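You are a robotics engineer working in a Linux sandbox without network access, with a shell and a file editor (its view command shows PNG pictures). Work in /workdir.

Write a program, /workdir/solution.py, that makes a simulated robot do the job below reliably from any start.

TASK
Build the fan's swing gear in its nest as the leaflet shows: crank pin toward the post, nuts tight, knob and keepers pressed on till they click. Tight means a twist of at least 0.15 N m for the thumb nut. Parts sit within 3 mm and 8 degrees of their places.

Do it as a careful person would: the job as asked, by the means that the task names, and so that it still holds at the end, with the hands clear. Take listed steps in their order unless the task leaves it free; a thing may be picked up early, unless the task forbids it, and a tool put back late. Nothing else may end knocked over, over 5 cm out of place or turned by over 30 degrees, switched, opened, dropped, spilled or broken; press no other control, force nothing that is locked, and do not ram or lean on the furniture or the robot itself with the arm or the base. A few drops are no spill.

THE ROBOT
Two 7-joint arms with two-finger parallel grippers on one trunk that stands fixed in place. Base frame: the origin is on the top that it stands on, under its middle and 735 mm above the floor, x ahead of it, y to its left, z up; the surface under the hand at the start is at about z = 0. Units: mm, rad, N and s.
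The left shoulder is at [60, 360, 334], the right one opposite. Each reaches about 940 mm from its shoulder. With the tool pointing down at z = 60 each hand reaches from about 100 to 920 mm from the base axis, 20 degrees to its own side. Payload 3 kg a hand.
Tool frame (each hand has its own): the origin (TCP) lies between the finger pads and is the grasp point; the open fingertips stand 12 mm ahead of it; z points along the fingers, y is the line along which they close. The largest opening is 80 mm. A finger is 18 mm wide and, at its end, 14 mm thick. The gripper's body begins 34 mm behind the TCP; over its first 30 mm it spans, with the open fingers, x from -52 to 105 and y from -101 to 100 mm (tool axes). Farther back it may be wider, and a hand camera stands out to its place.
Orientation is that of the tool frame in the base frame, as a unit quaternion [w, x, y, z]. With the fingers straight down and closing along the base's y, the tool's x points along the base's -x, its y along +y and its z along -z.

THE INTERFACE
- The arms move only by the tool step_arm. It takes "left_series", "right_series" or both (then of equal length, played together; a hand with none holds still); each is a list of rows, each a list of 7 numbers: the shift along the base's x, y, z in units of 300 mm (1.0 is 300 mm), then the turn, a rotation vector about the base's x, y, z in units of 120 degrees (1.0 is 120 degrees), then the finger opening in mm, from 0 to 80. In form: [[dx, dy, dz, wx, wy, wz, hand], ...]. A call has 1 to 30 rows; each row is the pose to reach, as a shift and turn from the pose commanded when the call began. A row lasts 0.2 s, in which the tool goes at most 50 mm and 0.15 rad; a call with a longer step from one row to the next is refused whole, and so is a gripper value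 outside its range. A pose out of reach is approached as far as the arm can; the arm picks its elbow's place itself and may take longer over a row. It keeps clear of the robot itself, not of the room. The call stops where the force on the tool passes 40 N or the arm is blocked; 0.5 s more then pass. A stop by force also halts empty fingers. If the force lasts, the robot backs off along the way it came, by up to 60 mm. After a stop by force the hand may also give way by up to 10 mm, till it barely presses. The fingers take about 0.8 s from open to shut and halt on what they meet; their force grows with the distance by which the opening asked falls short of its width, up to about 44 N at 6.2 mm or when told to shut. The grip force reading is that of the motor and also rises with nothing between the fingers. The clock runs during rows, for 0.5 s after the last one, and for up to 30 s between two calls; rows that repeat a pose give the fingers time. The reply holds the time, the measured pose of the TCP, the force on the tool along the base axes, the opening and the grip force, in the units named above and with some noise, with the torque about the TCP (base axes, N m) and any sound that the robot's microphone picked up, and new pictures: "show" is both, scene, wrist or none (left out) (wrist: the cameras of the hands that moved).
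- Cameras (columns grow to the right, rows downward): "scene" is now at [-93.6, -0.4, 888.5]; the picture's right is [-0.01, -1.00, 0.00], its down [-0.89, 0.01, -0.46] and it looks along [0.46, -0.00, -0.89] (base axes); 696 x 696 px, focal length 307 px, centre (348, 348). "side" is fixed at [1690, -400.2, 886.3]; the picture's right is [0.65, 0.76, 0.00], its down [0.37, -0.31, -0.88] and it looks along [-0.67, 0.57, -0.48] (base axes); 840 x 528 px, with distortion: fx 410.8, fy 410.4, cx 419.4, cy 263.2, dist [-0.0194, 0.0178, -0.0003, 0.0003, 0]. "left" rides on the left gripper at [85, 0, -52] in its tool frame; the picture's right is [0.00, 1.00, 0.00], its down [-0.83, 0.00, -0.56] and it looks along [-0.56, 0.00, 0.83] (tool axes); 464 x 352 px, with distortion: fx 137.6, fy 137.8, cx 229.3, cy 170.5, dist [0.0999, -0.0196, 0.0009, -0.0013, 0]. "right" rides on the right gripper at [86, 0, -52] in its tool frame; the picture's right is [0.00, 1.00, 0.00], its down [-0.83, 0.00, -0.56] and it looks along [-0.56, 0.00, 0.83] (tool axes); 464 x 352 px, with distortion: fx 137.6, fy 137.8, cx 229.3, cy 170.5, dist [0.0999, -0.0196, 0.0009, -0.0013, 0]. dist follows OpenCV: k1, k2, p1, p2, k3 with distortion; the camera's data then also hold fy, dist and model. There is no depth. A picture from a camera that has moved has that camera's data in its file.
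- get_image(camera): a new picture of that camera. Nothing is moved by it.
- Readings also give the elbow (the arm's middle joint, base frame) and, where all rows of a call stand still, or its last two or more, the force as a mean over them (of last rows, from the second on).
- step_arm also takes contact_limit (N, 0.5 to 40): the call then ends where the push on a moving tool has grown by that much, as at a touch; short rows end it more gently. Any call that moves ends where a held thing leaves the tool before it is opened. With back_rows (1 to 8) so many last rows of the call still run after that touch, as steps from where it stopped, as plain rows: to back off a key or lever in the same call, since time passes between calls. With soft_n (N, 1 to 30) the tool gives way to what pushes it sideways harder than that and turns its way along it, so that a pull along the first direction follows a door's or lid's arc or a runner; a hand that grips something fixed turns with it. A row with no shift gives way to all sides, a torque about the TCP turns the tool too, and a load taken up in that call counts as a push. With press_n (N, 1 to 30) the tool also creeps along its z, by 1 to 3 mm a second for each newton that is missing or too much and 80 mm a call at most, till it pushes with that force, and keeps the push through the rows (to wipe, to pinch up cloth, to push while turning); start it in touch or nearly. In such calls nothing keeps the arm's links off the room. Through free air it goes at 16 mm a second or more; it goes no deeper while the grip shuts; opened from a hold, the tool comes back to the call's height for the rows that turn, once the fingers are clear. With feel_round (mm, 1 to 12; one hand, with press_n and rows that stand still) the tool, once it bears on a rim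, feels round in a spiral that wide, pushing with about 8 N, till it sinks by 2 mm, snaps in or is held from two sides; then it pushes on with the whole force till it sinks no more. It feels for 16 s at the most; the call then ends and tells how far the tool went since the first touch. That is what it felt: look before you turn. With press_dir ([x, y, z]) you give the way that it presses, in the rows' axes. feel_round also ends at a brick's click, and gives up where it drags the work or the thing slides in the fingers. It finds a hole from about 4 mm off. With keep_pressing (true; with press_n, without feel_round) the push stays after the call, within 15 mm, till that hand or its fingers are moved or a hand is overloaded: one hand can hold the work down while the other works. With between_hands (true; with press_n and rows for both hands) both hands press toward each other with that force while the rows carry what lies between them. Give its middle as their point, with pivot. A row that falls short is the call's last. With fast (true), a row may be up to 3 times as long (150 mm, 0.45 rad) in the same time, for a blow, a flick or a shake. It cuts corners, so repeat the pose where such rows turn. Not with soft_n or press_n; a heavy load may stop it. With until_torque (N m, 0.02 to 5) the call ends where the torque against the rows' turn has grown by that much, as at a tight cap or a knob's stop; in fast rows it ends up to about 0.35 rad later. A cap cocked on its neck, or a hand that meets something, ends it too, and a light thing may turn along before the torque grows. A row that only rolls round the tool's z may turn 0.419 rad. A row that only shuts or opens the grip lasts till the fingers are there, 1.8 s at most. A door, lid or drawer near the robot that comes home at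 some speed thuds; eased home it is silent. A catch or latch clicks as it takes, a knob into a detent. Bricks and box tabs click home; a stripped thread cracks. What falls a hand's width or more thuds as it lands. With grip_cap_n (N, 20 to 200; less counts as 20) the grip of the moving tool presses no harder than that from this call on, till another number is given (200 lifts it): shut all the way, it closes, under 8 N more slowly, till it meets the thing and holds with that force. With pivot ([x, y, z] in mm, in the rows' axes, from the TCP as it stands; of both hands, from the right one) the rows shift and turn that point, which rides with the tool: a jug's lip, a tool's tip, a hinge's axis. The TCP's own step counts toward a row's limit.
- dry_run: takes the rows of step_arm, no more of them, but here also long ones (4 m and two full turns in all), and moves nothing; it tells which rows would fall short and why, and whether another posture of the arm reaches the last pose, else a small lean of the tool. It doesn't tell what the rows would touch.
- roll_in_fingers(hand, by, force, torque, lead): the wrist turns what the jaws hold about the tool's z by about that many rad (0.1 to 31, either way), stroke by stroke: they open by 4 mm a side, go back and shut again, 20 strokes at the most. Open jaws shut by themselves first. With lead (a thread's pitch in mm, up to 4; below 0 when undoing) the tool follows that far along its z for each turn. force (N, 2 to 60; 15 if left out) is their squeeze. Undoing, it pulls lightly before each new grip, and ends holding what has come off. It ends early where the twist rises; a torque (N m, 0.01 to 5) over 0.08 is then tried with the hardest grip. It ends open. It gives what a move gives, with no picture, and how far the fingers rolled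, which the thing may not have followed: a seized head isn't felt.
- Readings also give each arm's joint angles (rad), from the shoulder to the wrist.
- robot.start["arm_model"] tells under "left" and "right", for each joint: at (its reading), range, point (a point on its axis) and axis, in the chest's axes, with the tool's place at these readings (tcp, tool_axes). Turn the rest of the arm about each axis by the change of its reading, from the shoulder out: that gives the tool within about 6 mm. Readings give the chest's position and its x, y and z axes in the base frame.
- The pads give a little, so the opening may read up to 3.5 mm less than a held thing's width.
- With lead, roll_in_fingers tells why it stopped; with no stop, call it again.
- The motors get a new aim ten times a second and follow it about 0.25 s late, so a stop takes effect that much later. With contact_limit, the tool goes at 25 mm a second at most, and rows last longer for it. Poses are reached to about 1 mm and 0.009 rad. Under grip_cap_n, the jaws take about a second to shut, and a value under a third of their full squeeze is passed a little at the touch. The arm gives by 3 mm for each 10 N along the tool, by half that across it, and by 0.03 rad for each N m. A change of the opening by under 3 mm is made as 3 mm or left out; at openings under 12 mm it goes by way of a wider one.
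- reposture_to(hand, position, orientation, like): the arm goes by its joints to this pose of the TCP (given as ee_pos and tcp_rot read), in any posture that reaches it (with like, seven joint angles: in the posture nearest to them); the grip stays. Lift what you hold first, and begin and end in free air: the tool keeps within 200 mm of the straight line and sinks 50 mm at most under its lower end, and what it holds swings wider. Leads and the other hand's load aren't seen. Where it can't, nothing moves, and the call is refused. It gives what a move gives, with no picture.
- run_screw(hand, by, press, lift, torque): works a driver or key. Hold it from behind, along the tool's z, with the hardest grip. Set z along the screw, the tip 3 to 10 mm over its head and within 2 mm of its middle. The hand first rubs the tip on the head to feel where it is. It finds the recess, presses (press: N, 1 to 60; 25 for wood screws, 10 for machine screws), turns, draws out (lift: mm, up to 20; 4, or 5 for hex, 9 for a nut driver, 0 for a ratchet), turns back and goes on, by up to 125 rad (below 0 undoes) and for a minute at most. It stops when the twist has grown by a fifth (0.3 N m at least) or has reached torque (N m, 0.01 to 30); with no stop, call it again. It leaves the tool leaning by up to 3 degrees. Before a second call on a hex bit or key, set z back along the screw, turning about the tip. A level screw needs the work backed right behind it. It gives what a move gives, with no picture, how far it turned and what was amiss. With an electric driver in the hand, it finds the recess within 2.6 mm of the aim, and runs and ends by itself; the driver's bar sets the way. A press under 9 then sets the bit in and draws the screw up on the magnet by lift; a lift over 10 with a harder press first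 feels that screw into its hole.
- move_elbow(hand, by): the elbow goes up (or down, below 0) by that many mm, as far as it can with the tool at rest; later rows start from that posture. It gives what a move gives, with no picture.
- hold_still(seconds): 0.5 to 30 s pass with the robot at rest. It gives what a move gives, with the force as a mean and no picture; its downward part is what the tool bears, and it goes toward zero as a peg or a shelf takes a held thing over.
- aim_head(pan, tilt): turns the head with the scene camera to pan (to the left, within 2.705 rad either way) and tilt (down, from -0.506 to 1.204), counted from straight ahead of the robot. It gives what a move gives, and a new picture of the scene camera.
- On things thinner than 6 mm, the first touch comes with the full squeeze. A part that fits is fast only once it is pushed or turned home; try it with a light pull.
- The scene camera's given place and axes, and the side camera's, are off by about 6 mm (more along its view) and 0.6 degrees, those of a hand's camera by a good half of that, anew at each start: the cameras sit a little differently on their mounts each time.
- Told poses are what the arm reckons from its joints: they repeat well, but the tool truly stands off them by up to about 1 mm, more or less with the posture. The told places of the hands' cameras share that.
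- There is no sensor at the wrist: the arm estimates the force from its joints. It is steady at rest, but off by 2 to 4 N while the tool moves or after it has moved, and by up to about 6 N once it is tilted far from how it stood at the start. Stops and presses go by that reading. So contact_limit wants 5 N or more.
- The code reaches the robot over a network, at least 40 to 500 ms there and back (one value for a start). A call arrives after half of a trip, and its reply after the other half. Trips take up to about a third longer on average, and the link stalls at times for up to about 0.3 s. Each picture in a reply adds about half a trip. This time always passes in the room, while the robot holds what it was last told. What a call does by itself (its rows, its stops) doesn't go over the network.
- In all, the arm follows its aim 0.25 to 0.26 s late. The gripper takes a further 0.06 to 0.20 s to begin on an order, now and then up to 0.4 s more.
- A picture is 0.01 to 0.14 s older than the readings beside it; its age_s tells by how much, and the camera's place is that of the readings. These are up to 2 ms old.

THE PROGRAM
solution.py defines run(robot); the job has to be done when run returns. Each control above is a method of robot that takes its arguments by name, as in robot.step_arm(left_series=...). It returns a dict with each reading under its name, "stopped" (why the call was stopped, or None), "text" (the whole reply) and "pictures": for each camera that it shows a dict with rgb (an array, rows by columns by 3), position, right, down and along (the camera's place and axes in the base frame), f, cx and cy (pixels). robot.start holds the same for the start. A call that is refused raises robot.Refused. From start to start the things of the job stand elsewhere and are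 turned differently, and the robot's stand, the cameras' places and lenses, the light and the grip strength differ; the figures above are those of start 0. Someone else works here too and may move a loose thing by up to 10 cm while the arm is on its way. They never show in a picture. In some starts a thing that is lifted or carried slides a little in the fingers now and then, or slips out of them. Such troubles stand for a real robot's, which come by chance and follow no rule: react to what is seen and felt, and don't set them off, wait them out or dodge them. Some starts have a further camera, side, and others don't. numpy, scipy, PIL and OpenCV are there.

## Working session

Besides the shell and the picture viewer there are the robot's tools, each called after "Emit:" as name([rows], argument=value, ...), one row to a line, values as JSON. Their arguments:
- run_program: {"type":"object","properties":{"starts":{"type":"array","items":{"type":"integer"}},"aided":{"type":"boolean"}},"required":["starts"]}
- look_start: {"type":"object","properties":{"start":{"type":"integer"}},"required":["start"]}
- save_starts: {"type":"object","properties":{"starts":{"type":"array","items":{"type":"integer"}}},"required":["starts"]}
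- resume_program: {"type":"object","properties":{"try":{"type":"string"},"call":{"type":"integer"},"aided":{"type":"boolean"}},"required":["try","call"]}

Start 0 reads:
time_s: 0.0
left_ee_pos: [623.3, 251.9, 315.5]
left_tcp_rot: [0.0, -0.001, 1.0, 0.0]
left_ft_force: [0.0, 0.0, 0.0]
left_moment: [0.0, 0.0, 0.0]
left_grip_width: 79.9
left_finger_force: 0.0
left_joint angles: [0.119, 0.093, 0.073, 1.997, -0.007, 1.054, 0.195]
left_elbow: [169.9, 341.0, 640.9]
right_ee_pos: [517.1, -203.6, 296.6]
right_tcp_rot: [0.0, 0.0, 1.0, 0.001]
right_ft_force: [0.0, 0.0, 0.0]
right_moment: [0.0, 0.0, 0.0]
right_grip_width: 79.9
right_finger_force: 0.0
right_joint angles: [0.246, -0.152, 0.08, 2.339, 0.017, 0.953, 0.318]
right_elbow: [90.8, -345.0, 658.8]
chest position: [-0.1, -0.2, 334.1]
chest axes: [[1.0, 0.0, 0.0], [0.0, 1.0, 0.0], [0.0, 0.0, 1.0]]
head pan, tilt: [-0.007, 1.091]
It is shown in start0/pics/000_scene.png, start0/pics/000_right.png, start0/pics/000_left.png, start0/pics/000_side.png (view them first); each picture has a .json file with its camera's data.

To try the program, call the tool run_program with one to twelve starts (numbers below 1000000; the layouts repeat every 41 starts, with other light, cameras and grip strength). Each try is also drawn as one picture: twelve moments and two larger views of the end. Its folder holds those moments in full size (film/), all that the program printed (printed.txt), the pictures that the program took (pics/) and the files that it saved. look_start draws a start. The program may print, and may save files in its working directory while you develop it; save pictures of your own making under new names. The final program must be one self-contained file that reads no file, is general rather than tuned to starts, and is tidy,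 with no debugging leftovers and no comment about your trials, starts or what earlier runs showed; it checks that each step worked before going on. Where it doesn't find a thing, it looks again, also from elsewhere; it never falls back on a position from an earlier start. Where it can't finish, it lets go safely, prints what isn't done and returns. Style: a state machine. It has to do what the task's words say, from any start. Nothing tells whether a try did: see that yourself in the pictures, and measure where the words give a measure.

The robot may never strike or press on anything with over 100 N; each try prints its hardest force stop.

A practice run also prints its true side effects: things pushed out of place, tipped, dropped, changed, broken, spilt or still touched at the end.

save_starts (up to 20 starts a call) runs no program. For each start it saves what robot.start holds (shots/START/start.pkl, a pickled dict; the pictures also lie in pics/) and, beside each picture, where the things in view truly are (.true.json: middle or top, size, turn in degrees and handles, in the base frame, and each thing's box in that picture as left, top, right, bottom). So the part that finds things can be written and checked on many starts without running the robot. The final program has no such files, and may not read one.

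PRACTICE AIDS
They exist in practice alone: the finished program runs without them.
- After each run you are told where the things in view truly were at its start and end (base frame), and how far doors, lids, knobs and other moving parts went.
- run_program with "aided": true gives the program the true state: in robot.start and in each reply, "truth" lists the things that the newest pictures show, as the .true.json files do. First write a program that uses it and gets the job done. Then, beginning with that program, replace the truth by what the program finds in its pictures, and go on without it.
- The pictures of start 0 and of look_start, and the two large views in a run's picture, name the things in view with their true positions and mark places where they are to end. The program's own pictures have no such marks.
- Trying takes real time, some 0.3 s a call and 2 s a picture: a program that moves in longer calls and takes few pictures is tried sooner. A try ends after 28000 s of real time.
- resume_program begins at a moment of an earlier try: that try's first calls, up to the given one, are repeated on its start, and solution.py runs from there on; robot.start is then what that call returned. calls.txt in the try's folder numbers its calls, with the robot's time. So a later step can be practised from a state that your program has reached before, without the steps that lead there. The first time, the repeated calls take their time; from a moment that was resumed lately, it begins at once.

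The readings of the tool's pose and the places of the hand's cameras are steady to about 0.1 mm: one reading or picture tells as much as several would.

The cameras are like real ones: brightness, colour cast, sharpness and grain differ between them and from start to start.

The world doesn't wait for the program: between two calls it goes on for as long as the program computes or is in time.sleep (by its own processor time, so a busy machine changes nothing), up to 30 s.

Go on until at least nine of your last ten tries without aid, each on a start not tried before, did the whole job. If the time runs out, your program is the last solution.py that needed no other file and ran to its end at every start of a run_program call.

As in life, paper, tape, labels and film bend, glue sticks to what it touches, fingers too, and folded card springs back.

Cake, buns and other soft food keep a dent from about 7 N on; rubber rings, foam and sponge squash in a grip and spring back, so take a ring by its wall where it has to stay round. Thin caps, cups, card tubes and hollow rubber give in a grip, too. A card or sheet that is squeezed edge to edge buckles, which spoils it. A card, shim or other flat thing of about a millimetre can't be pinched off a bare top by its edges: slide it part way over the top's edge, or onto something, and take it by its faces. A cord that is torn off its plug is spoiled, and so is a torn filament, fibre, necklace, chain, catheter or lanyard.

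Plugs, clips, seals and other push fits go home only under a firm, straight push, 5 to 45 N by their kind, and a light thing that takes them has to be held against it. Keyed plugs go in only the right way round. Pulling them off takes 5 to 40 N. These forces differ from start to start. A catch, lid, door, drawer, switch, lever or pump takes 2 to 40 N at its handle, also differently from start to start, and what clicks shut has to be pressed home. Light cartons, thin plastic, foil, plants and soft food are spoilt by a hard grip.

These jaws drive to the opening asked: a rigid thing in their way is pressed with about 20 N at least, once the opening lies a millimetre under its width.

```bash
cd /workdir; ls -laR . | head -60; cat start0/pics/*.json; nproc; free -g; python3 -V
```

```text
.:
total 16
drwxr-xr-x  4 agent agent 4096 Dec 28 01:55 .
drwxr-xr-x 22 root  root  4096 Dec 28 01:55 ..
drwxr-xr-x  2 agent agent 4096 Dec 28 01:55 pics
drwxr-xr-x  3 agent agent 4096 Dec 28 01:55 start0

./pics:
total 8
drwxr-xr-x 2 agent agent 4096 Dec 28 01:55 .
drwxr-xr-x 4 agent agent 4096 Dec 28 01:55 ..

./start0:
total 12
drwxr-xr-x 3 agent agent 4096 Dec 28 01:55 .
drwxr-xr-x 4 agent agent 4096 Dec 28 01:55 ..
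drwxr-xr-x 2 agent agent 4096 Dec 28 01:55 pics

./start0/pics:
total 1772
drwxr-xr-x 2 agent agent   4096 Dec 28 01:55 .
drwxr-xr-x 3 agent agent   4096 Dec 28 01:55 ..
-rw-r--r-- 1 agent agent    271 Jan  1  1970 000_left.json
-rw-r--r-- 1 agent agent 262746 Jan  1  1970 000_left.png
-rw-r--r-- 1 agent agent    273 Jan  1  1970 000_right.json
-rw-r--r-- 1 agent agent 242459 Jan  1  1970 000_right.png
-rw-r--r-- 1 agent agent    191 Jan  1  1970 000_scene.json
-rw-r--r-- 1 agent agent 636858 Jan  1  1970 000_scene.png
-rw-r--r-- 1 agent agent    273 Jan  1  1970 000_side.json
-rw-r--r-- 1 agent agent 637469 Jan  1  1970 000_side.png
{"position": [538.1, 251.6, 368.0], "right": [-0.0006, 1.0, -0.0017], "down": [0.8268, 0.0015, 0.5625], "along": [0.5625, -0.001, -0.8268], "f": 137.6, "cx": 229.3, "cy": 170.5, "fy": 137.8, "dist": [0.0999, -0.0196, 0.0009, -0.0013, 0], "model": "radial", "age_s": 0.03}{"position": [431.0, -203.6, 348.9], "right": [0.0007, 1.0, 0.0003], "down": [0.8265, -0.0008, 0.5628], "along": [0.5628, -0.0002, -0.8265], "f": 137.6, "cx": 229.3, "cy": 170.5, "fy": 137.8, "dist": [0.0999, -0.0196, 0.0009, -0.0013, 0], "model": "radial", "age_s": 0.049}{"position": [-93.6, -0.4, 888.5], "right": [-0.0069, -1.0, 0.0], "down": [-0.8872, 0.0061, -0.4613], "along": [0.4613, -0.0032, -0.8872], "f": 306.7, "cx": 348.0, "cy": 348.0, "age_s": 0.03}{"position": [1690.0, -400.2, 886.3], "right": [0.6501, 0.7598, 0.0], "down": [0.3669, -0.314, -0.8757], "along": [-0.6654, 0.5693, -0.4829], "f": 410.8, "cx": 419.4, "cy": 263.2, "fy": 410.4, "dist": [-0.0194, 0.0178, -0.0003, 0.0003, 0], "model": "radial", "age_s": 0.08}2
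               total        used        free      shared  buff/cache   available
Mem:               3           0           3           0           0           3
Swap:              0           0           0
Python 3.13.15
```

View /workdir/start0/pics/000_scene.png

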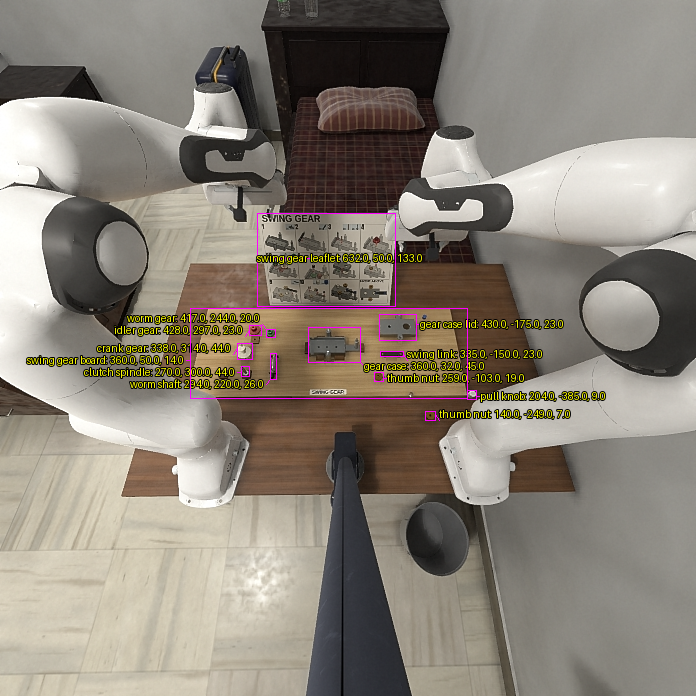

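View /workdir/start0/pics/000_right.png

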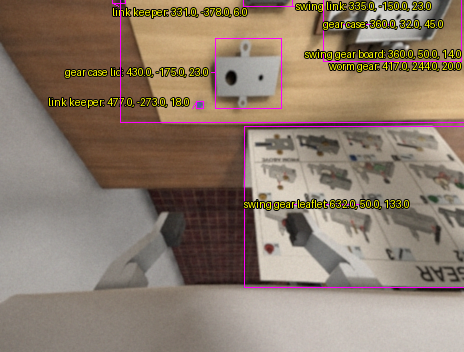

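View /workdir/start0/pics/000_left.png

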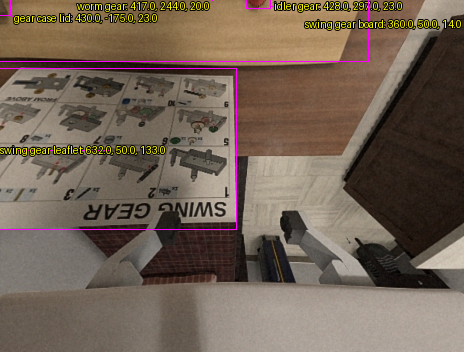

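View /workdir/start0/pics/000_side.png

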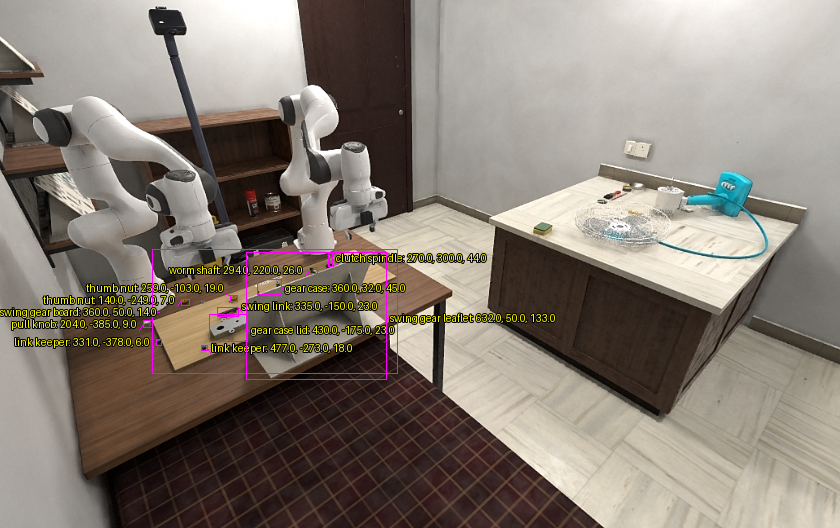

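Emit:
save_starts(starts=[0,1,2,3,4,5,6,7,8,9,10,11,12,13,14,15,16,17,18,19])

```text
shots/0: start.pkl, pics/000_scene.true.json, pics/000_right.true.json, pics/000_left.true.json, pics/000_side.true.json
shots/1: start.pkl, pics/000_scene.true.json, pics/000_right.true.json, pics/000_left.true.json, pics/000_side.true.json
shots/2: start.pkl, pics/000_scene.true.json, pics/000_right.true.json, pics/000_left.true.json, pics/000_side.true.json
shots/3: start.pkl, pics/000_scene.true.json, pics/000_right.true.json, pics/000_left.true.json, pics/000_side.true.json
shots/4: start.pkl, pics/000_scene.true.json, pics/000_right.true.json, pics/000_left.true.json, pics/000_side.true.json
shots/5: start.pkl, pics/000_scene.true.json, pics/000_right.true.json, pics/000_left.true.json, pics/000_side.true.json
shots/6: start.pkl, pics/000_scene.true.json, pics/000_right.true.json, pics/000_left.true.json, pics/000_side.true.json
shots/7: start.pkl, pics/000_scene.true.json, pics/000_right.true.json, pics/000_left.true.json, pics/000_side.true.json
shots/8: start.pkl, pics/000_scene.true.json, pics/000_right.true.json, pics/000_left.true.json, pics/000_side.true.json
shots/9: start.pkl, pics/000_scene.true.json, pics/000_right.true.json, pics/000_left.true.json, pics/000_side.true.json
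shots/10: start.pkl, pics/000_scene.true.json, pics/000_right.true.json, pics/000_left.true.json, pics/000_side.true.json
shots/11: start.pkl, pics/000_scene.true.json, pics/000_right.true.json, pics/000_left.true.json, pics/000_side.true.json
shots/12: start.pkl, pics/000_scene.true.json, pics/000_right.true.json, pics/000_left.true.json, pics/000_side.true.json
shots/13: start.pkl, pics/000_scene.true.json, pics/000_right.true.json, pics/000_left.true.json, pics/000_side.true.json
shots/14: start.pkl, pics/000_scene.true.json, pics/000_right.true.json, pics/000_left.true.json, pics/000_side.true.json
shots/15: start.pkl, pics/000_scene.true.json, pics/000_right.true.json, pics/000_left.true.json, pics/000_side.true.json
shots/16: start.pkl, pics/000_scene.true.json, pics/000_right.true.json, pics/000_left.true.json, pics/000_side.true.json
shots/17: start.pkl, pics/000_scene.true.json, pics/000_right.true.json, pics/000_left.true.json, pics/000_side.true.json
shots/18: start.pkl, pics/000_scene.true.json, pics/000_right.true.json, pics/000_left.true.json, pics/000_side.true.json
shots/19: start.pkl, pics/000_scene.true.json, pics/000_right.true.json, pics/000_left.true.json, pics/000_side.true.json
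```

```bash
cd /workdir; ls shots/0 shots/0/pics; cat shots/0/pics/000_scene.true.json; echo; python3 -c "
import pickle
d=pickle.load(open('shots/0/start.pkl','rb'))
for k,v in d.items():
    if k=='pictures':
        for c,p in v.items(): print(c,{a:(b.shape if a=='rgb' else b) for a,b in p.items()})
    else: print(k,repr(v))
"; pip list 2>/dev/null
```

```text
shots/0:
pics
start.pkl

shots/0/pics:
000_left.json
000_left.png
000_left.true.json
000_right.json
000_right.png
000_right.true.json
000_scene.json
000_scene.png
000_scene.true.json
000_side.json
000_side.png
000_side.true.json
{"time_s": 0.0, "things": [{"name": "worm shaft", "centre": [294.0, 220.0, 26.0], "size": [14.0, 83.0, 14.0], "yaw": -90.0, "tilt": 0, "foot_top_z": [19.0, 33.0], "box": [270, 353, 276, 379]}, {"name": "clutch spindle", "centre": [270.0, 300.0, 44.0], "size": [15.0, 15.0, 63.0], "yaw": -90.0, "tilt": 0, "foot_top_z": [12.0, 75.0], "box": [241, 366, 249, 376]}, {"name": "idler gear", "centre": [428.0, 297.0, 23.0], "size": [35.0, 35.0, 22.0], "yaw": 142.0, "tilt": 0, "foot_top_z": [12.0, 34.0], "box": [249, 325, 261, 335]}, {"name": "crank gear", "centre": [338.0, 314.0, 44.0], "size": [43.0, 43.0, 63.0], "yaw": -12.0, "tilt": 0, "foot_top_z": [12.0, 75.0], "box": [237, 343, 252, 359]}, {"name": "worm gear", "centre": [417.0, 244.0, 20.0], "size": [27.0, 27.0, 16.0], "yaw": 165.0, "tilt": 0, "foot_top_z": [12.0, 28.0], "box": [266, 329, 275, 337]}, {"name": "gear case lid", "centre": [430.0, -175.0, 23.0], "size": [116.0, 100.0, 22.0], "yaw": -90.0, "tilt": 0, "foot_top_z": [12.0, 34.0], "box": [379, 314, 416, 340]}, {"name": "swing link", "centre": [335.0, -150.0, 23.0], "size": [72.0, 15.0, 5.0], "yaw": -90.0, "tilt": 0, "foot_top_z": [20.0, 25.0], "box": [380, 351, 403, 356]}, {"name":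 "thumb nut", "centre": [259.0, -103.0, 19.0], "size": [25.0, 24.0, 13.0], "yaw": -156.0, "tilt": 0, "foot_top_z": [12.0, 25.0], "box": [374, 372, 383, 381]}, {"name": "thumb nut", "centre": [140.0, -249.0, 7.0], "size": [25.0, 24.0, 13.0], "yaw": 85.0, "tilt": 0, "foot_top_z": [0.0, 13.0], "box": [425, 411, 435, 420]}, {"name": "pull knob", "centre": [204.0, -385.0, 9.0], "size": [20.0, 20.0, 18.0], "yaw": 158.0, "tilt": 0, "foot_top_z": [0.0, 18.0], "box": [467, 390, 476, 399]}, {"name": "link keeper", "centre": [477.0, -273.0, 18.0], "size": [13.0, 13.0, 12.0], "yaw": -108.0, "tilt": 0, "foot_top_z": [12.0, 24.0]}, {"name": "link keeper", "centre": [331.0, -378.0, 6.0], "size": [13.0, 13.0, 12.0], "yaw": -165.0, "tilt": 0, "foot_top_z": [0.0, 12.0]}, {"name": "swing gear leaflet", "centre": [632.0, 50.0, 133.0], "size": [420.0, 193.0, 265.0], "yaw": -90.0, "tilt": 0, "foot_top_z": [0.0, 265.0], "box": [257, 213, 395, 306]}, {"name": "gear case", "centre": [360.0, 32.0, 45.0], "size": [162.0, 98.0, 66.0], "yaw": -90.0, "tilt": 0, "foot_top_z": [12.0, 78.0], "box": [308, 327, 360, 362]}, {"name": "swing gear board", "centre": [360.0, 50.0, 14.0], "size": [840.0, 320.0, 27.0], "yaw": -90.0, "tilt": 0, "foot_top_z": [0.0, 27.0], "box": [190, 308, 467, 398]}]}
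stopped None
text 'time_s: 0.0\nleft_ee_pos: [623.3, 251.9, 315.5]\nleft_tcp_rot: [0.0, -0.001, 1.0, 0.0]\nleft_ft_force: [0.0, 0.0, 0.0]\nleft_moment: [0.0, 0.0, 0.0]\nleft_grip_width: 79.9\nleft_finger_force: 0.0\nleft_joint angles: [0.119, 0.093, 0.073, 1.997, -0.007, 1.054, 0.195]\nleft_elbow: [169.9, 341.0, 640.9]\nright_ee_pos: [517.1, -203.6, 296.6]\nright_tcp_rot: [0.0, 0.0, 1.0, 0.001]\nright_ft_force: [0.0, 0.0, 0.0]\nright_moment: [0.0, 0.0, 0.0]\nright_grip_width: 79.9\nright_finger_force: 0.0\nright_joint angles: [0.246, -0.152, 0.08, 2.339, 0.017, 0.953, 0.318]\nright_elbow: [90.8, -345.0, 658.8]\nchest position: [-0.1, -0.2, 334.1]\nchest axes: [[1.0, 0.0, 0.0], [0.0, 1.0, 0.0], [0.0, 0.0, 1.0]]\nhead pan, tilt: [-0.007, 1.091]'
time_s 0.0
left_ee_pos [623.3, 251.9, 315.5]
left_tcp_rot [0.0, -0.001, 1.0, 0.0]
left_ft_force [0.0, 0.0, 0.0]
left_moment [0.0, 0.0, 0.0]
left_grip_width 79.9
left_finger_force 0.0
left_joint angles [0.119, 0.093, 0.073, 1.997, -0.007, 1.054, 0.195]
left_elbow [169.9, 341.0, 640.9]
right_ee_pos [517.1, -203.6, 296.6]
right_tcp_rot [0.0, 0.0, 1.0, 0.001]
right_ft_force [0.0, 0.0, 0.0]
right_moment [0.0, 0.0, 0.0]
right_grip_width 79.9
right_finger_force 0.0
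right_joint angles [0.246, -0.152, 0.08, 2.339, 0.017, 0.953, 0.318]
right_elbow [90.8, -345.0, 658.8]
chest position [-0.1, -0.2, 334.1]
chest axes [[1.0, 0.0, 0.0], [0.0, 1.0, 0.0], [0.0, 0.0, 1.0]]
head pan, tilt [-0.007, 1.091]
scene {'position': array([-9.360e+01, -4.000e-01,  8.885e+02]), 'right': array([-0.0069, -1.    ,  0.    ]), 'down': array([-0.8872,  0.0061, -0.4613]), 'along': array([ 0.4613, -0.0032, -0.8872]), 'f': 306.7, 'cx': 348.0, 'cy': 348.0, 'age_s': 0.03, 'rgb': (696, 696, 3)}
right {'position': array([ 431. , -203.6,  348.9]), 'right': array([7.e-04, 1.e+00, 3.e-04]), 'down': array([ 8.265e-01, -8.000e-04,  5.628e-01]), 'along': array([ 5.628e-01, -2.000e-04, -8.265e-01]), 'f': 137.6, 'cx': 229.3, 'cy': 170.5, 'fy': 137.8, 'dist': array([ 0.0999, -0.0196,  0.0009, -0.0013,  0.    ]), 'model': 'radial', 'age_s': 0.049, 'rgb': (352, 464, 3)}
left {'position': array([538.1, 251.6, 368. ]), 'right': array([-6.0e-04,  1.0e+00, -1.7e-03]), 'down': array([0.8268, 0.0015, 0.5625]), 'along': array([ 0.5625, -0.001 , -0.8268]), 'f': 137.6, 'cx': 229.3, 'cy': 170.5, 'fy': 137.8, 'dist': array([ 0.0999, -0.0196,  0.0009, -0.0013,  0.    ]), 'model': 'radial', 'age_s': 0.03, 'rgb': (352, 464, 3)}
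side {'position': array([1690. , -400.2,  886.3]), 'right': array([0.6501, 0.7598, 0.    ]), 'down': array([ 0.3669, -0.314 , -0.8757]), 'along': array([-0.6654,  0.5693, -0.4829]), 'f': 410.8, 'cx': 419.4, 'cy': 263.2, 'fy': 410.4, 'dist': array([-0.0194,  0.0178, -0.0003,  0.0003,  0.    ]), 'model': 'radial', 'age_s': 0.08, 'rgb': (528, 840, 3)}
arm_model {'left': {'at': [0.11816, 0.09268, 0.0733, 1.99631, -0.00716, 1.05348, 0.19565], 'range': [[-2.86234, 2.86234], [-1.72788, 1.72788], [-2.86234, 2.86234], [0.10472, 3.03687], [-2.86234, 2.86234], [-0.57596, 3.12414], [-3.64774, 2.07694]], 'point': [[60.0, 360.0, 0.0], [60.0, 360.0, 0.0], [89.1, 356.6, 314.7], [169.7, 340.9, 307.1], [537.2, 269.0, 188.6], [537.2, 269.0, 188.6], [623.5, 251.9, 81.6]], 'axis': [[0.0, 0.0, -1.0], [0.1178, 0.993, 0.0], [-0.092, 0.0109, -0.9957], [0.1899, 0.9818, -0.0068], [-0.8524, 0.1683, 0.4951], [0.1934, 0.9811, -0.0005], [0.0006, 0.0004, 1.0]], 'slides': [False, False, False, False, False, False, False], 'tcp': [623.4, 251.9, -18.4], 'tool_axes': [[-1.0, -0.001, 0.0006], [-0.001, 1.0, -0.0004], [-0.0006, -0.0004, -1.0]]}, 'right': {'at': [0.24627, -0.15115, 0.08116, 2.33892, 0.01676, 0.95278, 0.3173], 'range': [[-2.86234, 2.86234], [-1.72788, 1.72788], [-2.86234, 2.86234], [0.10472, 3.03687], [-2.86234, 2.86234], [-0.57596, 3.12414], [-3.64774, 2.07694]], 'point': [[60.0, -360.0, 0.0], [60.0, -360.0, 0.0], [13.9, -371.6, 312.4], [91.1, -345.3, 324.8], [433.5, -231.3, 169.7], [433.5, -231.3, 169.7], [517.1, -203.8, 62.8]], 'axis': [[0.0, 0.0, 1.0], [-0.2438, 0.9698, 0.0], [-0.146, -0.0367, 0.9886], [-0.3207, 0.9471, -0.0122], [0.7745, 0.2548, -0.579], [-0.3115, 0.9503, 0.0015], [0.0, 0.0016, -1.0]], 'slides': [False, False, False, False, False, False, False], 'tcp': [517.1, -203.6, -37.2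], 'tool_axes': [[-1.0, 0.0005, 0.0], [0.0005, 1.0, 0.0016], [0.0, 0.0016, -1.0]]}}
```

```bash
cd /workdir; cat > dump.py <<'E'
import json,glob,pickle,sys
for s in map(int,sys.argv[1:]):
    d=pickle.load(open(f'shots/{s}/start.pkl','rb'))
    T={}
    for f in sorted(glob.glob(f'shots/{s}/pics/*.true.json')):
        for t in json.load(open(f))['things']:
            T[(t['name'],tuple(t['centre']))]=t
    print('START',s,[k for k in d if isinstance(d[k],dict) and 'rgb' in d[k]],d['left_ee_pos'],d['right_ee_pos'],d['head pan, tilt'],d['chest position'],d['scene']['position'],d['scene']['f'],d['left']['f'],d['left']['dist'],d['left']['rgb'].shape)
    for k in sorted(T):
        t=T[k];print('   ',t['name'],t['centre'],t['size'],t['yaw'],t['tilt'],t['foot_top_z'],{a:b for a,b in t.items() if a not in('name','centre','size','yaw','tilt','foot_top_z','box')})
E
python3 dump.py 1 2 3 4 5 6 7 8 9 10
```

```text
Traceback (most recent call last):
  File "/workdir/dump.py", line 8, in <module>
    print('START',s,[k for k in d if isinstance(d[k],dict) and 'rgb' in d[k]],d['left_ee_pos'],d['right_ee_pos'],d['head pan, tilt'],d['chest position'],d['scene']['position'],d['scene']['f'],d['left']['f'],d['left']['dist'],d['left']['rgb'].shape)
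                                                                                                                                                         ~^^^^^^^^^
KeyError: 'scene'
```

```bash
cd /workdir; python3 -c "
import cv2,numpy as np
ims=[cv2.imread(f'shots/{s}/pics/000_scene.png')[150:500,100:600] for s in range(12)]
print([i.shape for i in ims])
cv2.imwrite('/tmp/m.png',np.vstack([np.hstack(ims[i*3:i*3+3]) for i in range(4)]))
"
```

```text
[(350, 500, 3), (350, 500, 3), (350, 500, 3), (350, 500, 3), (350, 500, 3), (350, 500, 3), (350, 500, 3), (350, 500, 3), (350, 500, 3), (350, 500, 3), (350, 500, 3), (350, 500, 3)]
```

View /tmp/m.png

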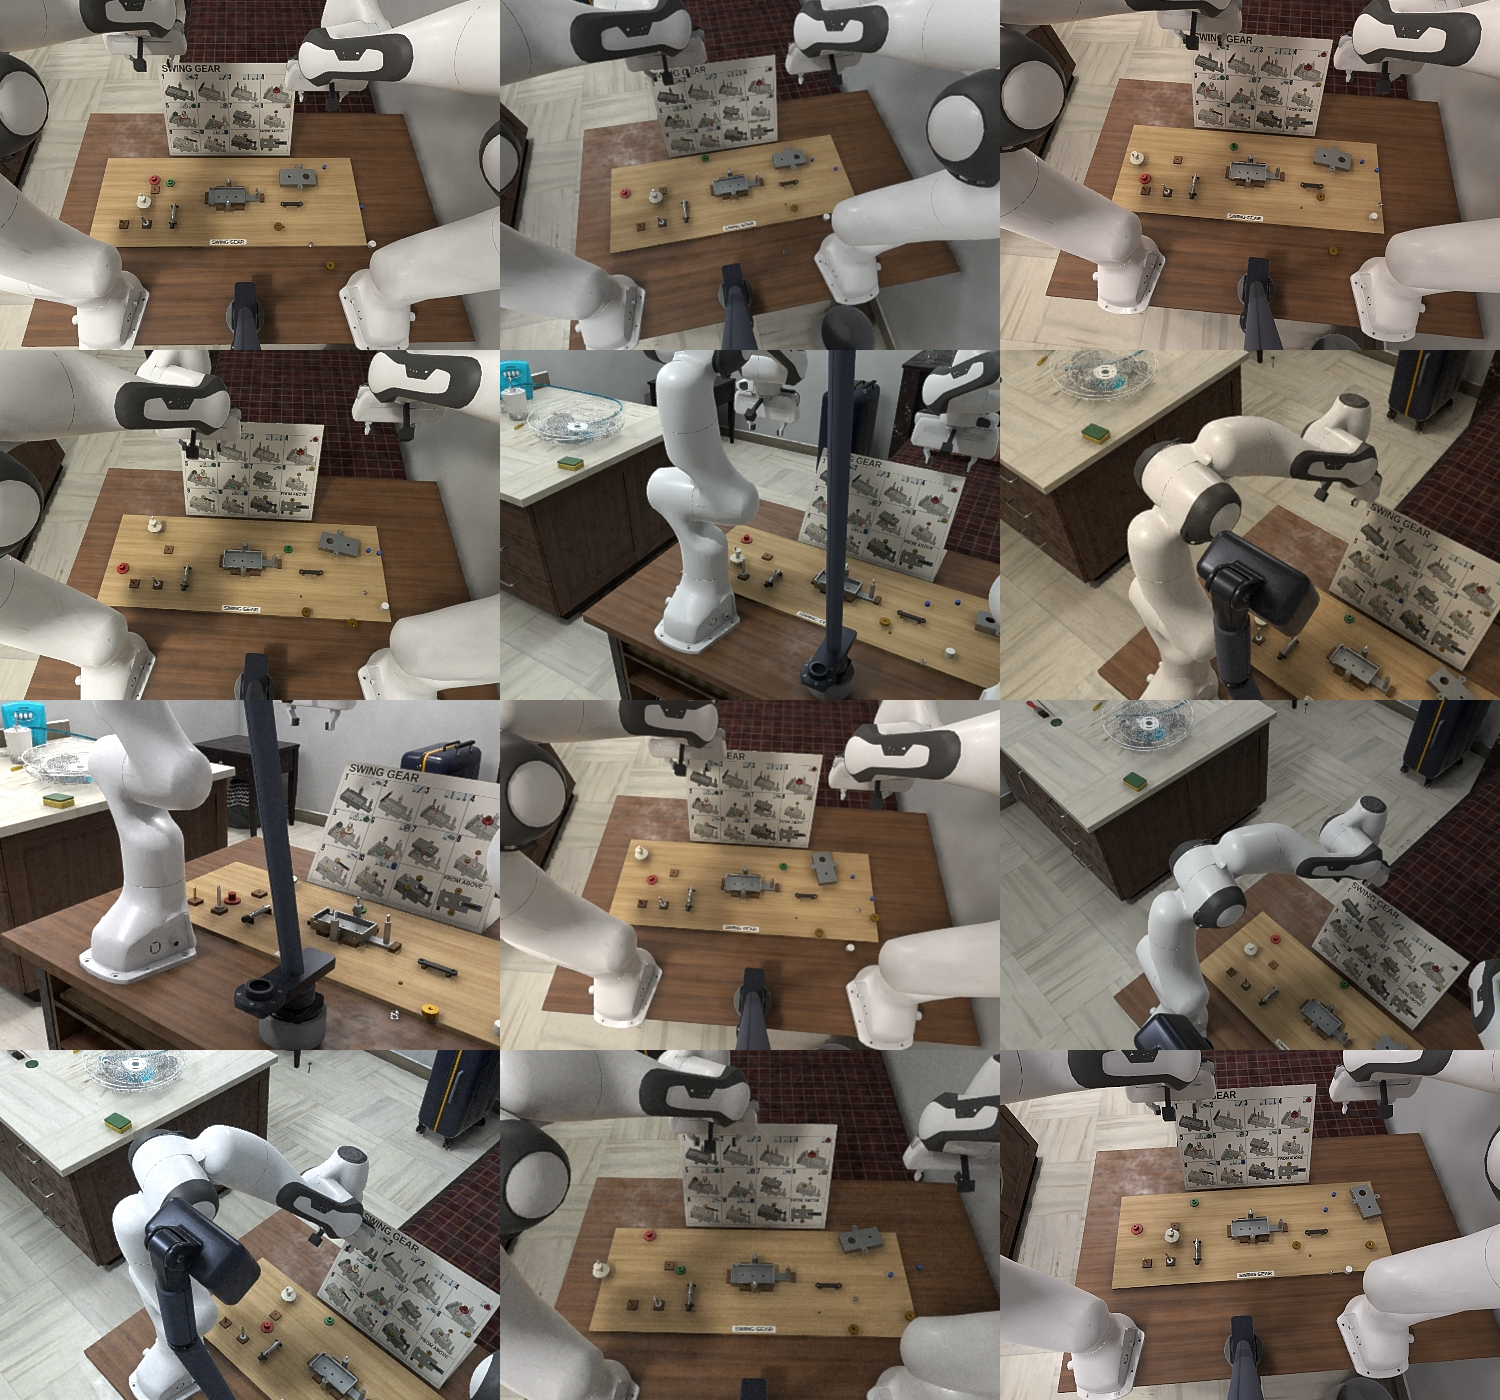

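```bash
cd /workdir; sed -i "s/d\['scene'\]/d['pictures']['scene']/g; s/d\['left'\]/d['pictures']['left']/g; s/\[k for k in d if isinstance(d\[k\],dict) and 'rgb' in d\[k\]\]/list(d['pictures'])/; s/d\['head pan, tilt'\]/d.get('head pan, tilt')/" dump.py; python3 -c "
import pickle
d=pickle.load(open('shots/4/start.pkl','rb'));print(d.keys());print(d['text'])"; python3 dump.py 1 2 3 4 5 6 7 8 9 10
```

```text
dict_keys(['stopped', 'text', 'time_s', 'left_ee_pos', 'left_tcp_rot', 'left_ft_force', 'left_moment', 'left_grip_width', 'left_finger_force', 'left_joint angles', 'left_elbow', 'right_ee_pos', 'right_tcp_rot', 'right_ft_force', 'right_moment', 'right_grip_width', 'right_finger_force', 'right_joint angles', 'right_elbow', 'chest position', 'chest axes', 'pictures', 'arm_model'])
time_s: 0.0
left_ee_pos: [521.9, 453.9, 334.0]
left_tcp_rot: [0.0, 0.0, 1.0, 0.0]
left_ft_force: [0.0, 0.0, 0.0]
left_moment: [0.0, 0.0, 0.0]
left_grip_width: 79.9
left_finger_force: 0.0
left_joint angles: [-0.199, -0.227, -0.002, 2.32, 0.0, 1.051, -0.199]
left_elbow: [68.9, 361.9, 659.9]
right_ee_pos: [556.4, -65.4, 328.3]
right_tcp_rot: [0.0, 0.0, 1.0, 0.0]
right_ft_force: [0.0, 0.0, 0.0]
right_moment: [0.0, 0.0, 0.0]
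right_grip_width: 79.9
right_finger_force: 0.0
right_joint angles: [0.454, 0.091, 0.086, 1.965, -0.009, 1.086, 0.543]
right_elbow: [156.1, -305.0, 641.0]
chest position: [-0.0, 0.0, 334.1]
chest axes: [[1.0, -0.0002, 0.0], [0.0002, 1.0, 0.0], [0.0, 0.0, 1.0]]
START 1 ['scene', 'right', 'left', 'side'] [555.4, 69.7, 348.0] [505.1, -338.8, 320.0] [-0.192, 1.129] [0.0, -0.0, 334.0] [-97.6 -12.1 886.1] 278.0 137.6 [ 0.0999 -0.0196  0.0009 -0.0013  0.    ] (352, 464, 3)
    clutch spindle [270.0, 200.0, 44.0] [15.0, 15.0, 63.0] -90.0 0 [12.0, 75.0] {}
    crank gear [361.0, 212.0, 44.0] [43.0, 43.0, 63.0] -36.0 0 [12.0, 75.0] {}
    gear case [360.0, -68.0, 45.0] [162.0, 98.0, 66.0] -90.0 0 [12.0, 78.0] {}
    gear case lid [430.0, -275.0, 23.0] [116.0, 100.0, 22.0] -90.0 0 [12.0, 34.0] {}
    idler gear [405.0, 319.0, 23.0] [35.0, 35.0, 22.0] 19.0 0 [12.0, 34.0] {}
    link keeper [363.0, -436.0, 18.0] [13.0, 13.0, 12.0] 50.0 0 [12.0, 24.0] {}
    link keeper [416.0, -363.0, 18.0] [13.0, 13.0, 12.0] 66.0 0 [12.0, 24.0] {}
    pull knob [189.0, -345.0, 9.0] [20.0, 20.0, 18.0] 80.0 0 [0.0, 18.0] {}
    swing gear board [360.0, -50.0, 14.0] [840.0, 320.0, 27.0] -90.0 0 [0.0, 27.0] {}
    swing gear leaflet [632.0, -50.0, 133.0] [420.0, 193.0, 265.0] -90.0 0 [0.0, 265.0] {}
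    swing link [335.0, -250.0, 23.0] [72.0, 15.0, 5.0] -90.0 0 [20.0, 25.0] {}
    thumb nut [238.0, -245.0, 19.0] [25.0, 24.0, 13.0] -55.0 0 [12.0, 25.0] {}
    worm gear [499.0, 28.0, 20.0] [27.0, 27.0, 16.0] -34.0 0 [12.0, 28.0] {}
    worm shaft [294.0, 120.0, 26.0] [14.0, 83.0, 14.0] -90.0 0 [19.0, 33.0] {}
START 2 ['scene', 'right', 'left', 'side'] [563.7, 191.3, 338.2] [510.8, -238.4, 301.5] [0.098, 1.157] [0.1, -0.0, 334.1] [-98.8   6.  884.3] 305.2 137.6 [ 0.0999 -0.0196  0.0009 -0.0013  0.    ] (352, 464, 3)
    clutch spindle [270.0, 300.0, 44.0] [15.0, 15.0, 63.0] -90.0 0 [12.0, 75.0] {}
    crank gear [374.0, 417.0, 44.0] [43.0, 43.0, 63.0] 178.0 0 [12.0, 75.0] {}
    gear case [360.0, 32.0, 45.0] [162.0, 98.0, 66.0] -90.0 0 [12.0, 78.0] {}
    gear case lid [437.0, -215.0, 23.0] [116.0, 100.0, 22.0] -100.0 0 [12.0, 34.0] {}
    idler gear [312.0, 381.0, 23.0] [35.0, 35.0, 22.0] 56.0 0 [12.0, 34.0] {}
    link keeper [413.0, -361.0, 18.0] [13.0, 13.0, 12.0] -166.0 0 [12.0, 24.0] {}
    link keeper [440.0, -315.0, 18.0] [13.0, 13.0, 12.0] 27.0 0 [12.0, 24.0] {}
    pull knob [249.0, -337.0, 21.0] [20.0, 20.0, 18.0] 39.0 0 [12.0, 30.0] {}
    swing gear board [360.0, 50.0, 14.0] [840.0, 320.0, 27.0] -90.0 0 [0.0, 27.0] {}
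    swing gear leaflet [632.0, 50.0, 133.0] [420.0, 193.0, 265.0] -90.0 0 [0.0, 265.0] {}
    swing link [335.0, -150.0, 23.0] [72.0, 15.0, 5.0] -90.0 0 [20.0, 25.0] {}
    thumb nut [134.0, -216.0, 7.0] [25.0, 24.0, 13.0] -6.0 0 [0.0, 13.0] {}
    thumb nut [299.0, -178.0, 19.0] [25.0, 24.0, 13.0] -117.0 0 [12.0, 25.0] {}
    worm gear [460.0, 112.0, 20.0] [27.0, 27.0, 16.0] -115.0 0 [12.0, 28.0] {}
    worm shaft [294.0, 220.0, 26.0] [14.0, 83.0, 14.0] -90.0 0 [19.0, 33.0] {}
START 3 ['scene', 'right', 'left', 'side'] [532.2, 165.3, 313.1] [581.9, -299.6, 342.7] [0.073, 1.047] [-0.0, 0.1, 333.8] [-90.2   5.1 890.7] 326.8 137.6 [ 0.0999 -0.0196  0.0009 -0.0013  0.    ] (352, 464, 3)
    clutch spindle [270.0, 300.0, 44.0] [15.0, 15.0, 63.0] -90.0 0 [12.0, 75.0] {}
    crank gear [463.0, 345.0, 44.0] [43.0, 43.0, 63.0] -14.0 0 [12.0, 75.0] {}
    gear case [360.0, 32.0, 45.0] [162.0, 98.0, 66.0] -90.0 0 [12.0, 78.0] {}
    gear case lid [435.0, -239.0, 23.0] [116.0, 100.0, 22.0] 78.0 0 [12.0, 34.0] {}
    idler gear [318.0, 417.0, 23.0] [35.0, 35.0, 22.0] -174.0 0 [12.0, 34.0] {}
    link keeper [415.0, -362.0, 18.0] [13.0, 13.0, 12.0] -178.0 0 [12.0, 24.0] {}
    link keeper [423.0, -331.0, 18.0] [13.0, 13.0, 12.0] 97.0 0 [12.0, 24.0] {}
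    pull knob [241.0, -353.0, 21.0] [20.0, 20.0, 18.0] 69.0 0 [12.0, 30.0] {}
    swing gear board [360.0, 50.0, 14.0] [840.0, 320.0, 27.0] -90.0 0 [0.0, 27.0] {}
    swing gear leaflet [632.0, 50.0, 133.0] [420.0, 193.0, 265.0] -90.0 0 [0.0, 265.0] {}
    swing link [335.0, -150.0, 23.0] [72.0, 15.0, 5.0] -90.0 0 [20.0, 25.0] {}
    thumb nut [192.0, -261.0, 11.0] [25.0, 24.0, 13.0] 148.0 57 [-5.0, 28.0] {}
    thumb nut [212.0, -133.0, 19.0] [25.0, 24.0, 13.0] 38.0 0 [12.0, 25.0] {}
    worm gear [414.0, -83.0, 20.0] [27.0, 27.0, 16.0] -154.0 0 [12.0, 28.0] {}
    worm shaft [294.0, 220.0, 26.0] [14.0, 83.0, 14.0] -90.0 0 [19.0, 33.0] {}
START 4 ['scene', 'right', 'left', 'side'] [521.9, 453.9, 334.0] [556.4, -65.4, 328.3] None [-0.0, 0.0, 334.1] [-718.4 -219.   830.8] 481.9 137.6 [ 0.0999 -0.0196  0.0009 -0.0013  0.    ] (352, 464, 3)
    clutch spindle [220.0, 350.0, 44.0] [15.0, 15.0, 63.0] -90.0 0 [12.0, 75.0] {}
    crank gear [269.0, 400.0, 44.0] [43.0, 43.0, 63.0] 152.0 0 [12.0, 75.0] {}
    gear case [310.0, 82.0, 45.0] [162.0, 98.0, 66.0] -90.0 0 [12.0, 78.0] {}
    gear case lid [359.0, -300.0, 23.0] [116.0, 100.0, 22.0] 93.0 0 [12.0, 34.0] {}
    idler gear [389.0, 441.0, 23.0] [35.0, 35.0, 22.0] -169.0 0 [12.0, 34.0] {}
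    link keeper [409.0, -189.0, 18.0] [13.0, 13.0, 12.0] 47.0 0 [12.0, 24.0] {}
    pull knob [206.0, -209.0, 21.0] [20.0, 20.0, 18.0] -132.0 0 [12.0, 30.0] {}
    swing gear board [310.0, 100.0, 14.0] [840.0, 320.0, 27.0] -90.0 0 [0.0, 27.0] {}
    swing gear leaflet [582.0, 100.0, 133.0] [420.0, 193.0, 265.0] -90.0 0 [0.0, 265.0] {}
    swing link [285.0, -100.0, 23.0] [72.0, 15.0, 5.0] -90.0 0 [20.0, 25.0] {}
    thumb nut [59.0, -223.0, 7.0] [25.0, 24.0, 13.0] -36.0 0 [0.0, 13.0] {}
    thumb nut [234.0, -49.0, 19.0] [25.0, 24.0, 13.0] 103.0 0 [12.0, 25.0] {}
    worm gear [424.0, 153.0, 20.0] [27.0, 27.0, 16.0] -7.0 0 [12.0, 28.0] {}
    worm shaft [245.0, 270.0, 26.0] [14.0, 83.0, 14.0] -90.0 0 [19.0, 33.0] {}
START 5 ['scene', 'right', 'left', 'side'] [583.5, 288.3, 337.1] [581.6, -269.6, 309.3] None [-0.1, 0.0, 334.0] [-352.6 -177.3 1329.5] 551.8 137.6 [ 0.0999 -0.0196  0.0009 -0.0013  0.    ] (352, 464, 3)
    clutch spindle [270.0, 300.0, 44.0] [15.0, 15.0, 63.0] -90.0 0 [12.0, 75.0] {}
    crank gear [323.0, 329.0, 44.0] [43.0, 43.0, 63.0] -113.0 0 [12.0, 75.0] {}
    gear case lid [455.0, -177.0, 23.0] [116.0, 100.0, 22.0] 75.0 0 [12.0, 34.0] {}
    idler gear [495.0, 351.0, 23.0] [35.0, 35.0, 22.0] -116.0 0 [12.0, 34.0] {}
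    link keeper [376.0, -291.0, 18.0] [13.0, 13.0, 12.0] 150.0 0 [12.0, 24.0] {}
    link keeper [404.0, -368.0, 18.0] [13.0, 13.0, 12.0] -141.0 0 [12.0, 24.0] {}
    pull knob [164.0, -237.0, 9.0] [20.0, 20.0, 18.0] -10.0 0 [0.0, 18.0] {}
    swing gear leaflet [634.0, 38.0, 133.0] [420.0, 193.0, 265.0] -90.0 0 [0.0, 265.0] {}
    swing link [335.0, -150.0, 23.0] [72.0, 15.0, 5.0] -90.0 0 [20.0, 25.0] {}
    thumb nut [153.0, -77.0, 7.0] [25.0, 24.0, 13.0] -1.0 0 [0.0, 13.0] {}
    thumb nut [279.0, -277.0, 19.0] [25.0, 24.0, 13.0] -15.0 0 [12.0, 25.0] {}
    worm gear [482.0, 144.0, 20.0] [27.0, 27.0, 16.0] 64.0 0 [12.0, 28.0] {}
    worm shaft [294.0, 220.0, 26.0] [14.0, 83.0, 14.0] -90.0 0 [19.0, 33.0] {}
START 6 ['scene', 'right', 'left', 'side'] [532.8, 349.8, 362.6] [585.2, -169.9, 288.5] None [0.2, -0.1, 334.1] [-629.4 -444.   564.8] 621.1 137.6 [ 0.0999 -0.0196  0.0009 -0.0013  0.    ] (352, 464, 3)
    clutch spindle [220.0, 350.0, 44.0] [15.0, 15.0, 63.0] -90.0 0 [12.0, 75.0] {}
    clutch spring [132.0, -101.0, 5.0] [13.0, 13.0, 10.0] 139.0 0 [0.0, 10.0] {}
    crank gear [419.0, 322.0, 44.0] [43.0, 43.0, 63.0] 134.0 0 [12.0, 75.0] {}
    gear case lid [320.0, -340.0, 19.0] [116.0, 100.0, 22.0] -5.0 13 [-5.0, 42.0] {}
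    idler axle [220.0, 420.0, 32.0] [6.0, 6.0, 39.0] -90.0 0 [12.0, 51.0] {}
    idler gear [277.0, 364.0, 23.0] [35.0, 35.0, 22.0] 25.0 0 [12.0, 34.0] {}
    link keeper [317.0, -217.0, 18.0] [13.0, 13.0, 12.0] 115.0 0 [12.0, 24.0] {}
    pull knob [180.0, -247.0, 21.0] [20.0, 20.0, 18.0] 59.0 0 [12.0, 30.0] {}
    swing gear leaflet [590.0, 111.0, 133.0] [420.0, 193.0, 265.0] -90.0 0 [0.0, 265.0] {}
    swing link [285.0, -100.0, 23.0] [72.0, 15.0, 5.0] -90.0 0 [20.0, 25.0] {}
    thumb nut [-3.0, -190.0, 7.0] [25.0, 24.0, 13.0] -35.0 0 [0.0, 13.0] {}
    thumb nut [155.0, -148.0, 19.0] [25.0, 24.0, 13.0] 107.0 0 [12.0, 25.0] {}
    worm gear [412.0, 129.0, 20.0] [27.0, 27.0, 16.0] 179.0 0 [12.0, 28.0] {}
    worm shaft [244.0, 270.0, 26.0] [14.0, 83.0, 14.0] -90.0 0 [19.0, 33.0] {}
START 7 ['scene', 'right', 'left', 'side'] [576.1, 214.4, 294.9] [511.3, -255.9, 285.2] [0.073, 1.122] [0.1, 0.1, 334.1] [-96.1   4.7 886.4] 299.5 137.6 [ 0.0999 -0.0196  0.0009 -0.0013  0.    ] (352, 464, 3)
    clutch spindle [270.0, 300.0, 44.0] [15.0, 15.0, 63.0] -90.0 0 [12.0, 75.0] {}
    crank gear [447.0, 409.0, 44.0] [43.0, 43.0, 63.0] -88.0 0 [12.0, 75.0] {}
    gear case [360.0, 32.0, 45.0] [162.0, 98.0, 66.0] -90.0 0 [12.0, 78.0] {}
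    gear case lid [442.0, -210.0, 23.0] [116.0, 100.0, 22.0] 12.0 0 [12.0, 34.0] {}
    idler gear [360.0, 358.0, 23.0] [35.0, 35.0, 22.0] 158.0 0 [12.0, 34.0] {}
    link keeper [343.0, -363.0, 18.0] [13.0, 13.0, 12.0] -103.0 0 [12.0, 24.0] {}
    link keeper [420.0, -307.0, 18.0] [13.0, 13.0, 12.0] -4.0 0 [12.0, 24.0] {}
    pull knob [176.0, -283.0, 9.0] [20.0, 20.0, 18.0] -154.0 0 [0.0, 18.0] {}
    swing gear board [360.0, 50.0, 14.0] [840.0, 320.0, 27.0] -90.0 0 [0.0, 27.0] {}
    swing gear leaflet [632.0, 50.0, 133.0] [420.0, 193.0, 265.0] -90.0 0 [0.0, 265.0] {}
    swing link [335.0, -150.0, 23.0] [72.0, 15.0, 5.0] -90.0 0 [20.0, 25.0] {}
    thumb nut [214.0, -189.0, 19.0] [25.0, 24.0, 13.0] -153.0 0 [12.0, 25.0] {}
    thumb nut [276.0, -361.0, 19.0] [25.0, 24.0, 13.0] -111.0 0 [12.0, 25.0] {}
    worm gear [444.0, -75.0, 20.0] [27.0, 27.0, 16.0] -130.0 0 [12.0, 28.0] {}
    worm shaft [294.0, 220.0, 26.0] [14.0, 83.0, 14.0] -90.0 0 [19.0, 33.0] {}
START 8 ['scene', 'right', 'left', 'side'] [651.1, 231.6, 344.7] [615.0, -306.3, 292.5] None [0.1, 0.0, 333.9] [-174.3 -162.8 1473.9] 475.6 137.6 [ 0.0999 -0.0196  0.0009 -0.0013  0.    ] (352, 464, 3)
    clutch spindle [270.0, 300.0, 44.0] [15.0, 15.0, 63.0] -90.0 0 [12.0, 75.0] {}
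    crank gear [370.0, 380.0, 44.0] [43.0, 43.0, 63.0] 9.0 0 [12.0, 75.0] {}
    gear case lid [430.0, -175.0, 23.0] [116.0, 100.0, 22.0] -90.0 0 [12.0, 34.0] {}
    idler gear [467.0, 354.0, 23.0] [35.0, 35.0, 22.0] 21.0 0 [12.0, 34.0] {}
    pull knob [251.0, -337.0, 21.0] [20.0, 20.0, 18.0] 135.0 0 [12.0, 30.0] {}
    swing gear leaflet [638.0, 41.0, 133.0] [420.0, 193.0, 265.0] -90.0 0 [0.0, 265.0] {}
    swing link [335.0, -150.0, 23.0] [72.0, 15.0, 5.0] -90.0 0 [20.0, 25.0] {}
    thumb nut [209.0, -355.0, 19.0] [25.0, 24.0, 13.0] -19.0 0 [12.0, 25.0] {}
    thumb nut [221.0, -176.0, 19.0] [25.0, 24.0, 13.0] -11.0 0 [12.0, 25.0] {}
    worm gear [505.0, 76.0, 20.0] [27.0, 27.0, 16.0] -163.0 0 [12.0, 28.0] {}
    worm shaft [295.0, 220.0, 26.0] [14.0, 83.0, 14.0] -90.0 0 [19.0, 33.0] {}
START 9 ['scene', 'right', 'left', 'side'] [504.2, 244.1, 257.0] [631.3, -232.9, 340.2] None [0.0, -0.1, 334.1] [-321.5 -256.8 1313.1] 540.6 137.6 [ 0.0999 -0.0196  0.0009 -0.0013  0.    ] (352, 464, 3)
    clutch spindle [220.0, 300.0, 44.0] [15.0, 15.0, 63.0] -90.0 0 [12.0, 75.0] {}
    crank gear [409.0, 305.0, 44.0] [43.0, 43.0, 63.0] 166.0 0 [12.0, 75.0] {}
    gear case [310.0, 32.0, 45.0] [162.0, 98.0, 66.0] -90.0 0 [12.0, 78.0] {}
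    gear case lid [409.0, -233.0, 23.0] [116.0, 100.0, 22.0] -74.0 0 [12.0, 34.0] {}
    idler gear [294.0, 279.0, 23.0] [35.0, 35.0, 22.0] -115.0 0 [12.0, 34.0] {}
    link keeper [312.0, -326.0, 18.0] [13.0, 13.0, 12.0] 55.0 0 [12.0, 24.0] {}
    link keeper [312.0, -281.0, 18.0] [13.0, 13.0, 12.0] -166.0 0 [12.0, 24.0] {}
    pull knob [190.0, -333.0, 21.0] [20.0, 20.0, 18.0] -19.0 0 [12.0, 30.0] {}
    swing gear board [310.0, 50.0, 14.0] [840.0, 320.0, 27.0] -90.0 0 [0.0, 27.0] {}
    swing gear leaflet [582.0, 50.0, 133.0] [420.0, 193.0, 265.0] -90.0 0 [0.0, 265.0] {}
    swing link [285.0, -150.0, 23.0] [72.0, 15.0, 5.0] -90.0 0 [20.0, 25.0] {}
    thumb nut [140.0, -106.0, 9.0] [25.0, 24.0, 13.0] 17.0 32 [-5.0, 23.0] {}
    thumb nut [231.0, -384.0, 12.0] [25.0, 24.0, 13.0] -177.0 90 [-4.0, 27.0] {}
    worm gear [436.0, 171.0, 20.0] [27.0, 27.0, 16.0] 5.0 0 [12.0, 28.0] {}
    worm shaft [244.0, 220.0, 26.0] [14.0, 83.0, 14.0] -90.0 0 [19.0, 33.0] {}
START 10 ['scene', 'right', 'left', 'side'] [589.2, 102.3, 289.6] [511.9, -435.0, 263.3] [0.023, 1.011] [-0.0, -0.1, 334.1] [-88.    1.7 894.1] 357.6 137.6 [ 0.0999 -0.0196  0.0009 -0.0013  0.    ] (352, 464, 3)
    clutch spindle [270.0, 250.0, 44.0] [15.0, 15.0, 63.0] -90.0 0 [12.0, 75.0] {}
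    crank gear [362.0, 419.0, 44.0] [43.0, 43.0, 63.0] -26.0 0 [12.0, 75.0] {}
    gear case [360.0, -18.0, 45.0] [162.0, 98.0, 66.0] -90.0 0 [12.0, 78.0] {}
    gear case lid [481.0, -306.0, 23.0] [116.0, 100.0, 22.0] 104.0 0 [12.0, 34.0] {}
    idler gear [490.0, 311.0, 23.0] [35.0, 35.0, 22.0] 105.0 0 [12.0, 34.0] {}
    link keeper [374.0, -375.0, 18.0] [13.0, 13.0, 12.0] -18.0 0 [12.0, 24.0] {}
    link keeper [405.0, -466.0, 6.0] [13.0, 13.0, 12.0] 114.0 0 [0.0, 12.0] {}
    pull knob [185.0, -400.0, 9.0] [20.0, 20.0, 18.0] 100.0 0 [0.0, 18.0] {}
    swing gear board [360.0, 0.0, 14.0] [840.0, 320.0, 27.0] -90.0 0 [0.0, 27.0] {}
    swing gear leaflet [632.0, 0.0, 133.0] [420.0, 193.0, 265.0] -90.0 0 [0.0, 265.0] {}
    swing link [335.0, -200.0, 23.0] [72.0, 15.0, 5.0] -90.0 0 [20.0, 25.0] {}
    thumb nut [215.0, -251.0, 19.0] [25.0, 24.0, 13.0] 142.0 0 [12.0, 25.0] {}
    thumb nut [253.0, -401.0, 19.0] [25.0, 24.0, 13.0] 32.0 0 [12.0, 25.0] {}
    worm gear [377.0, 206.0, 20.0] [27.0, 27.0, 16.0] -117.0 0 [12.0, 28.0] {}
    worm shaft [294.0, 170.0, 26.0] [14.0, 83.0, 14.0] -90.0 0 [19.0, 33.0] {}
```

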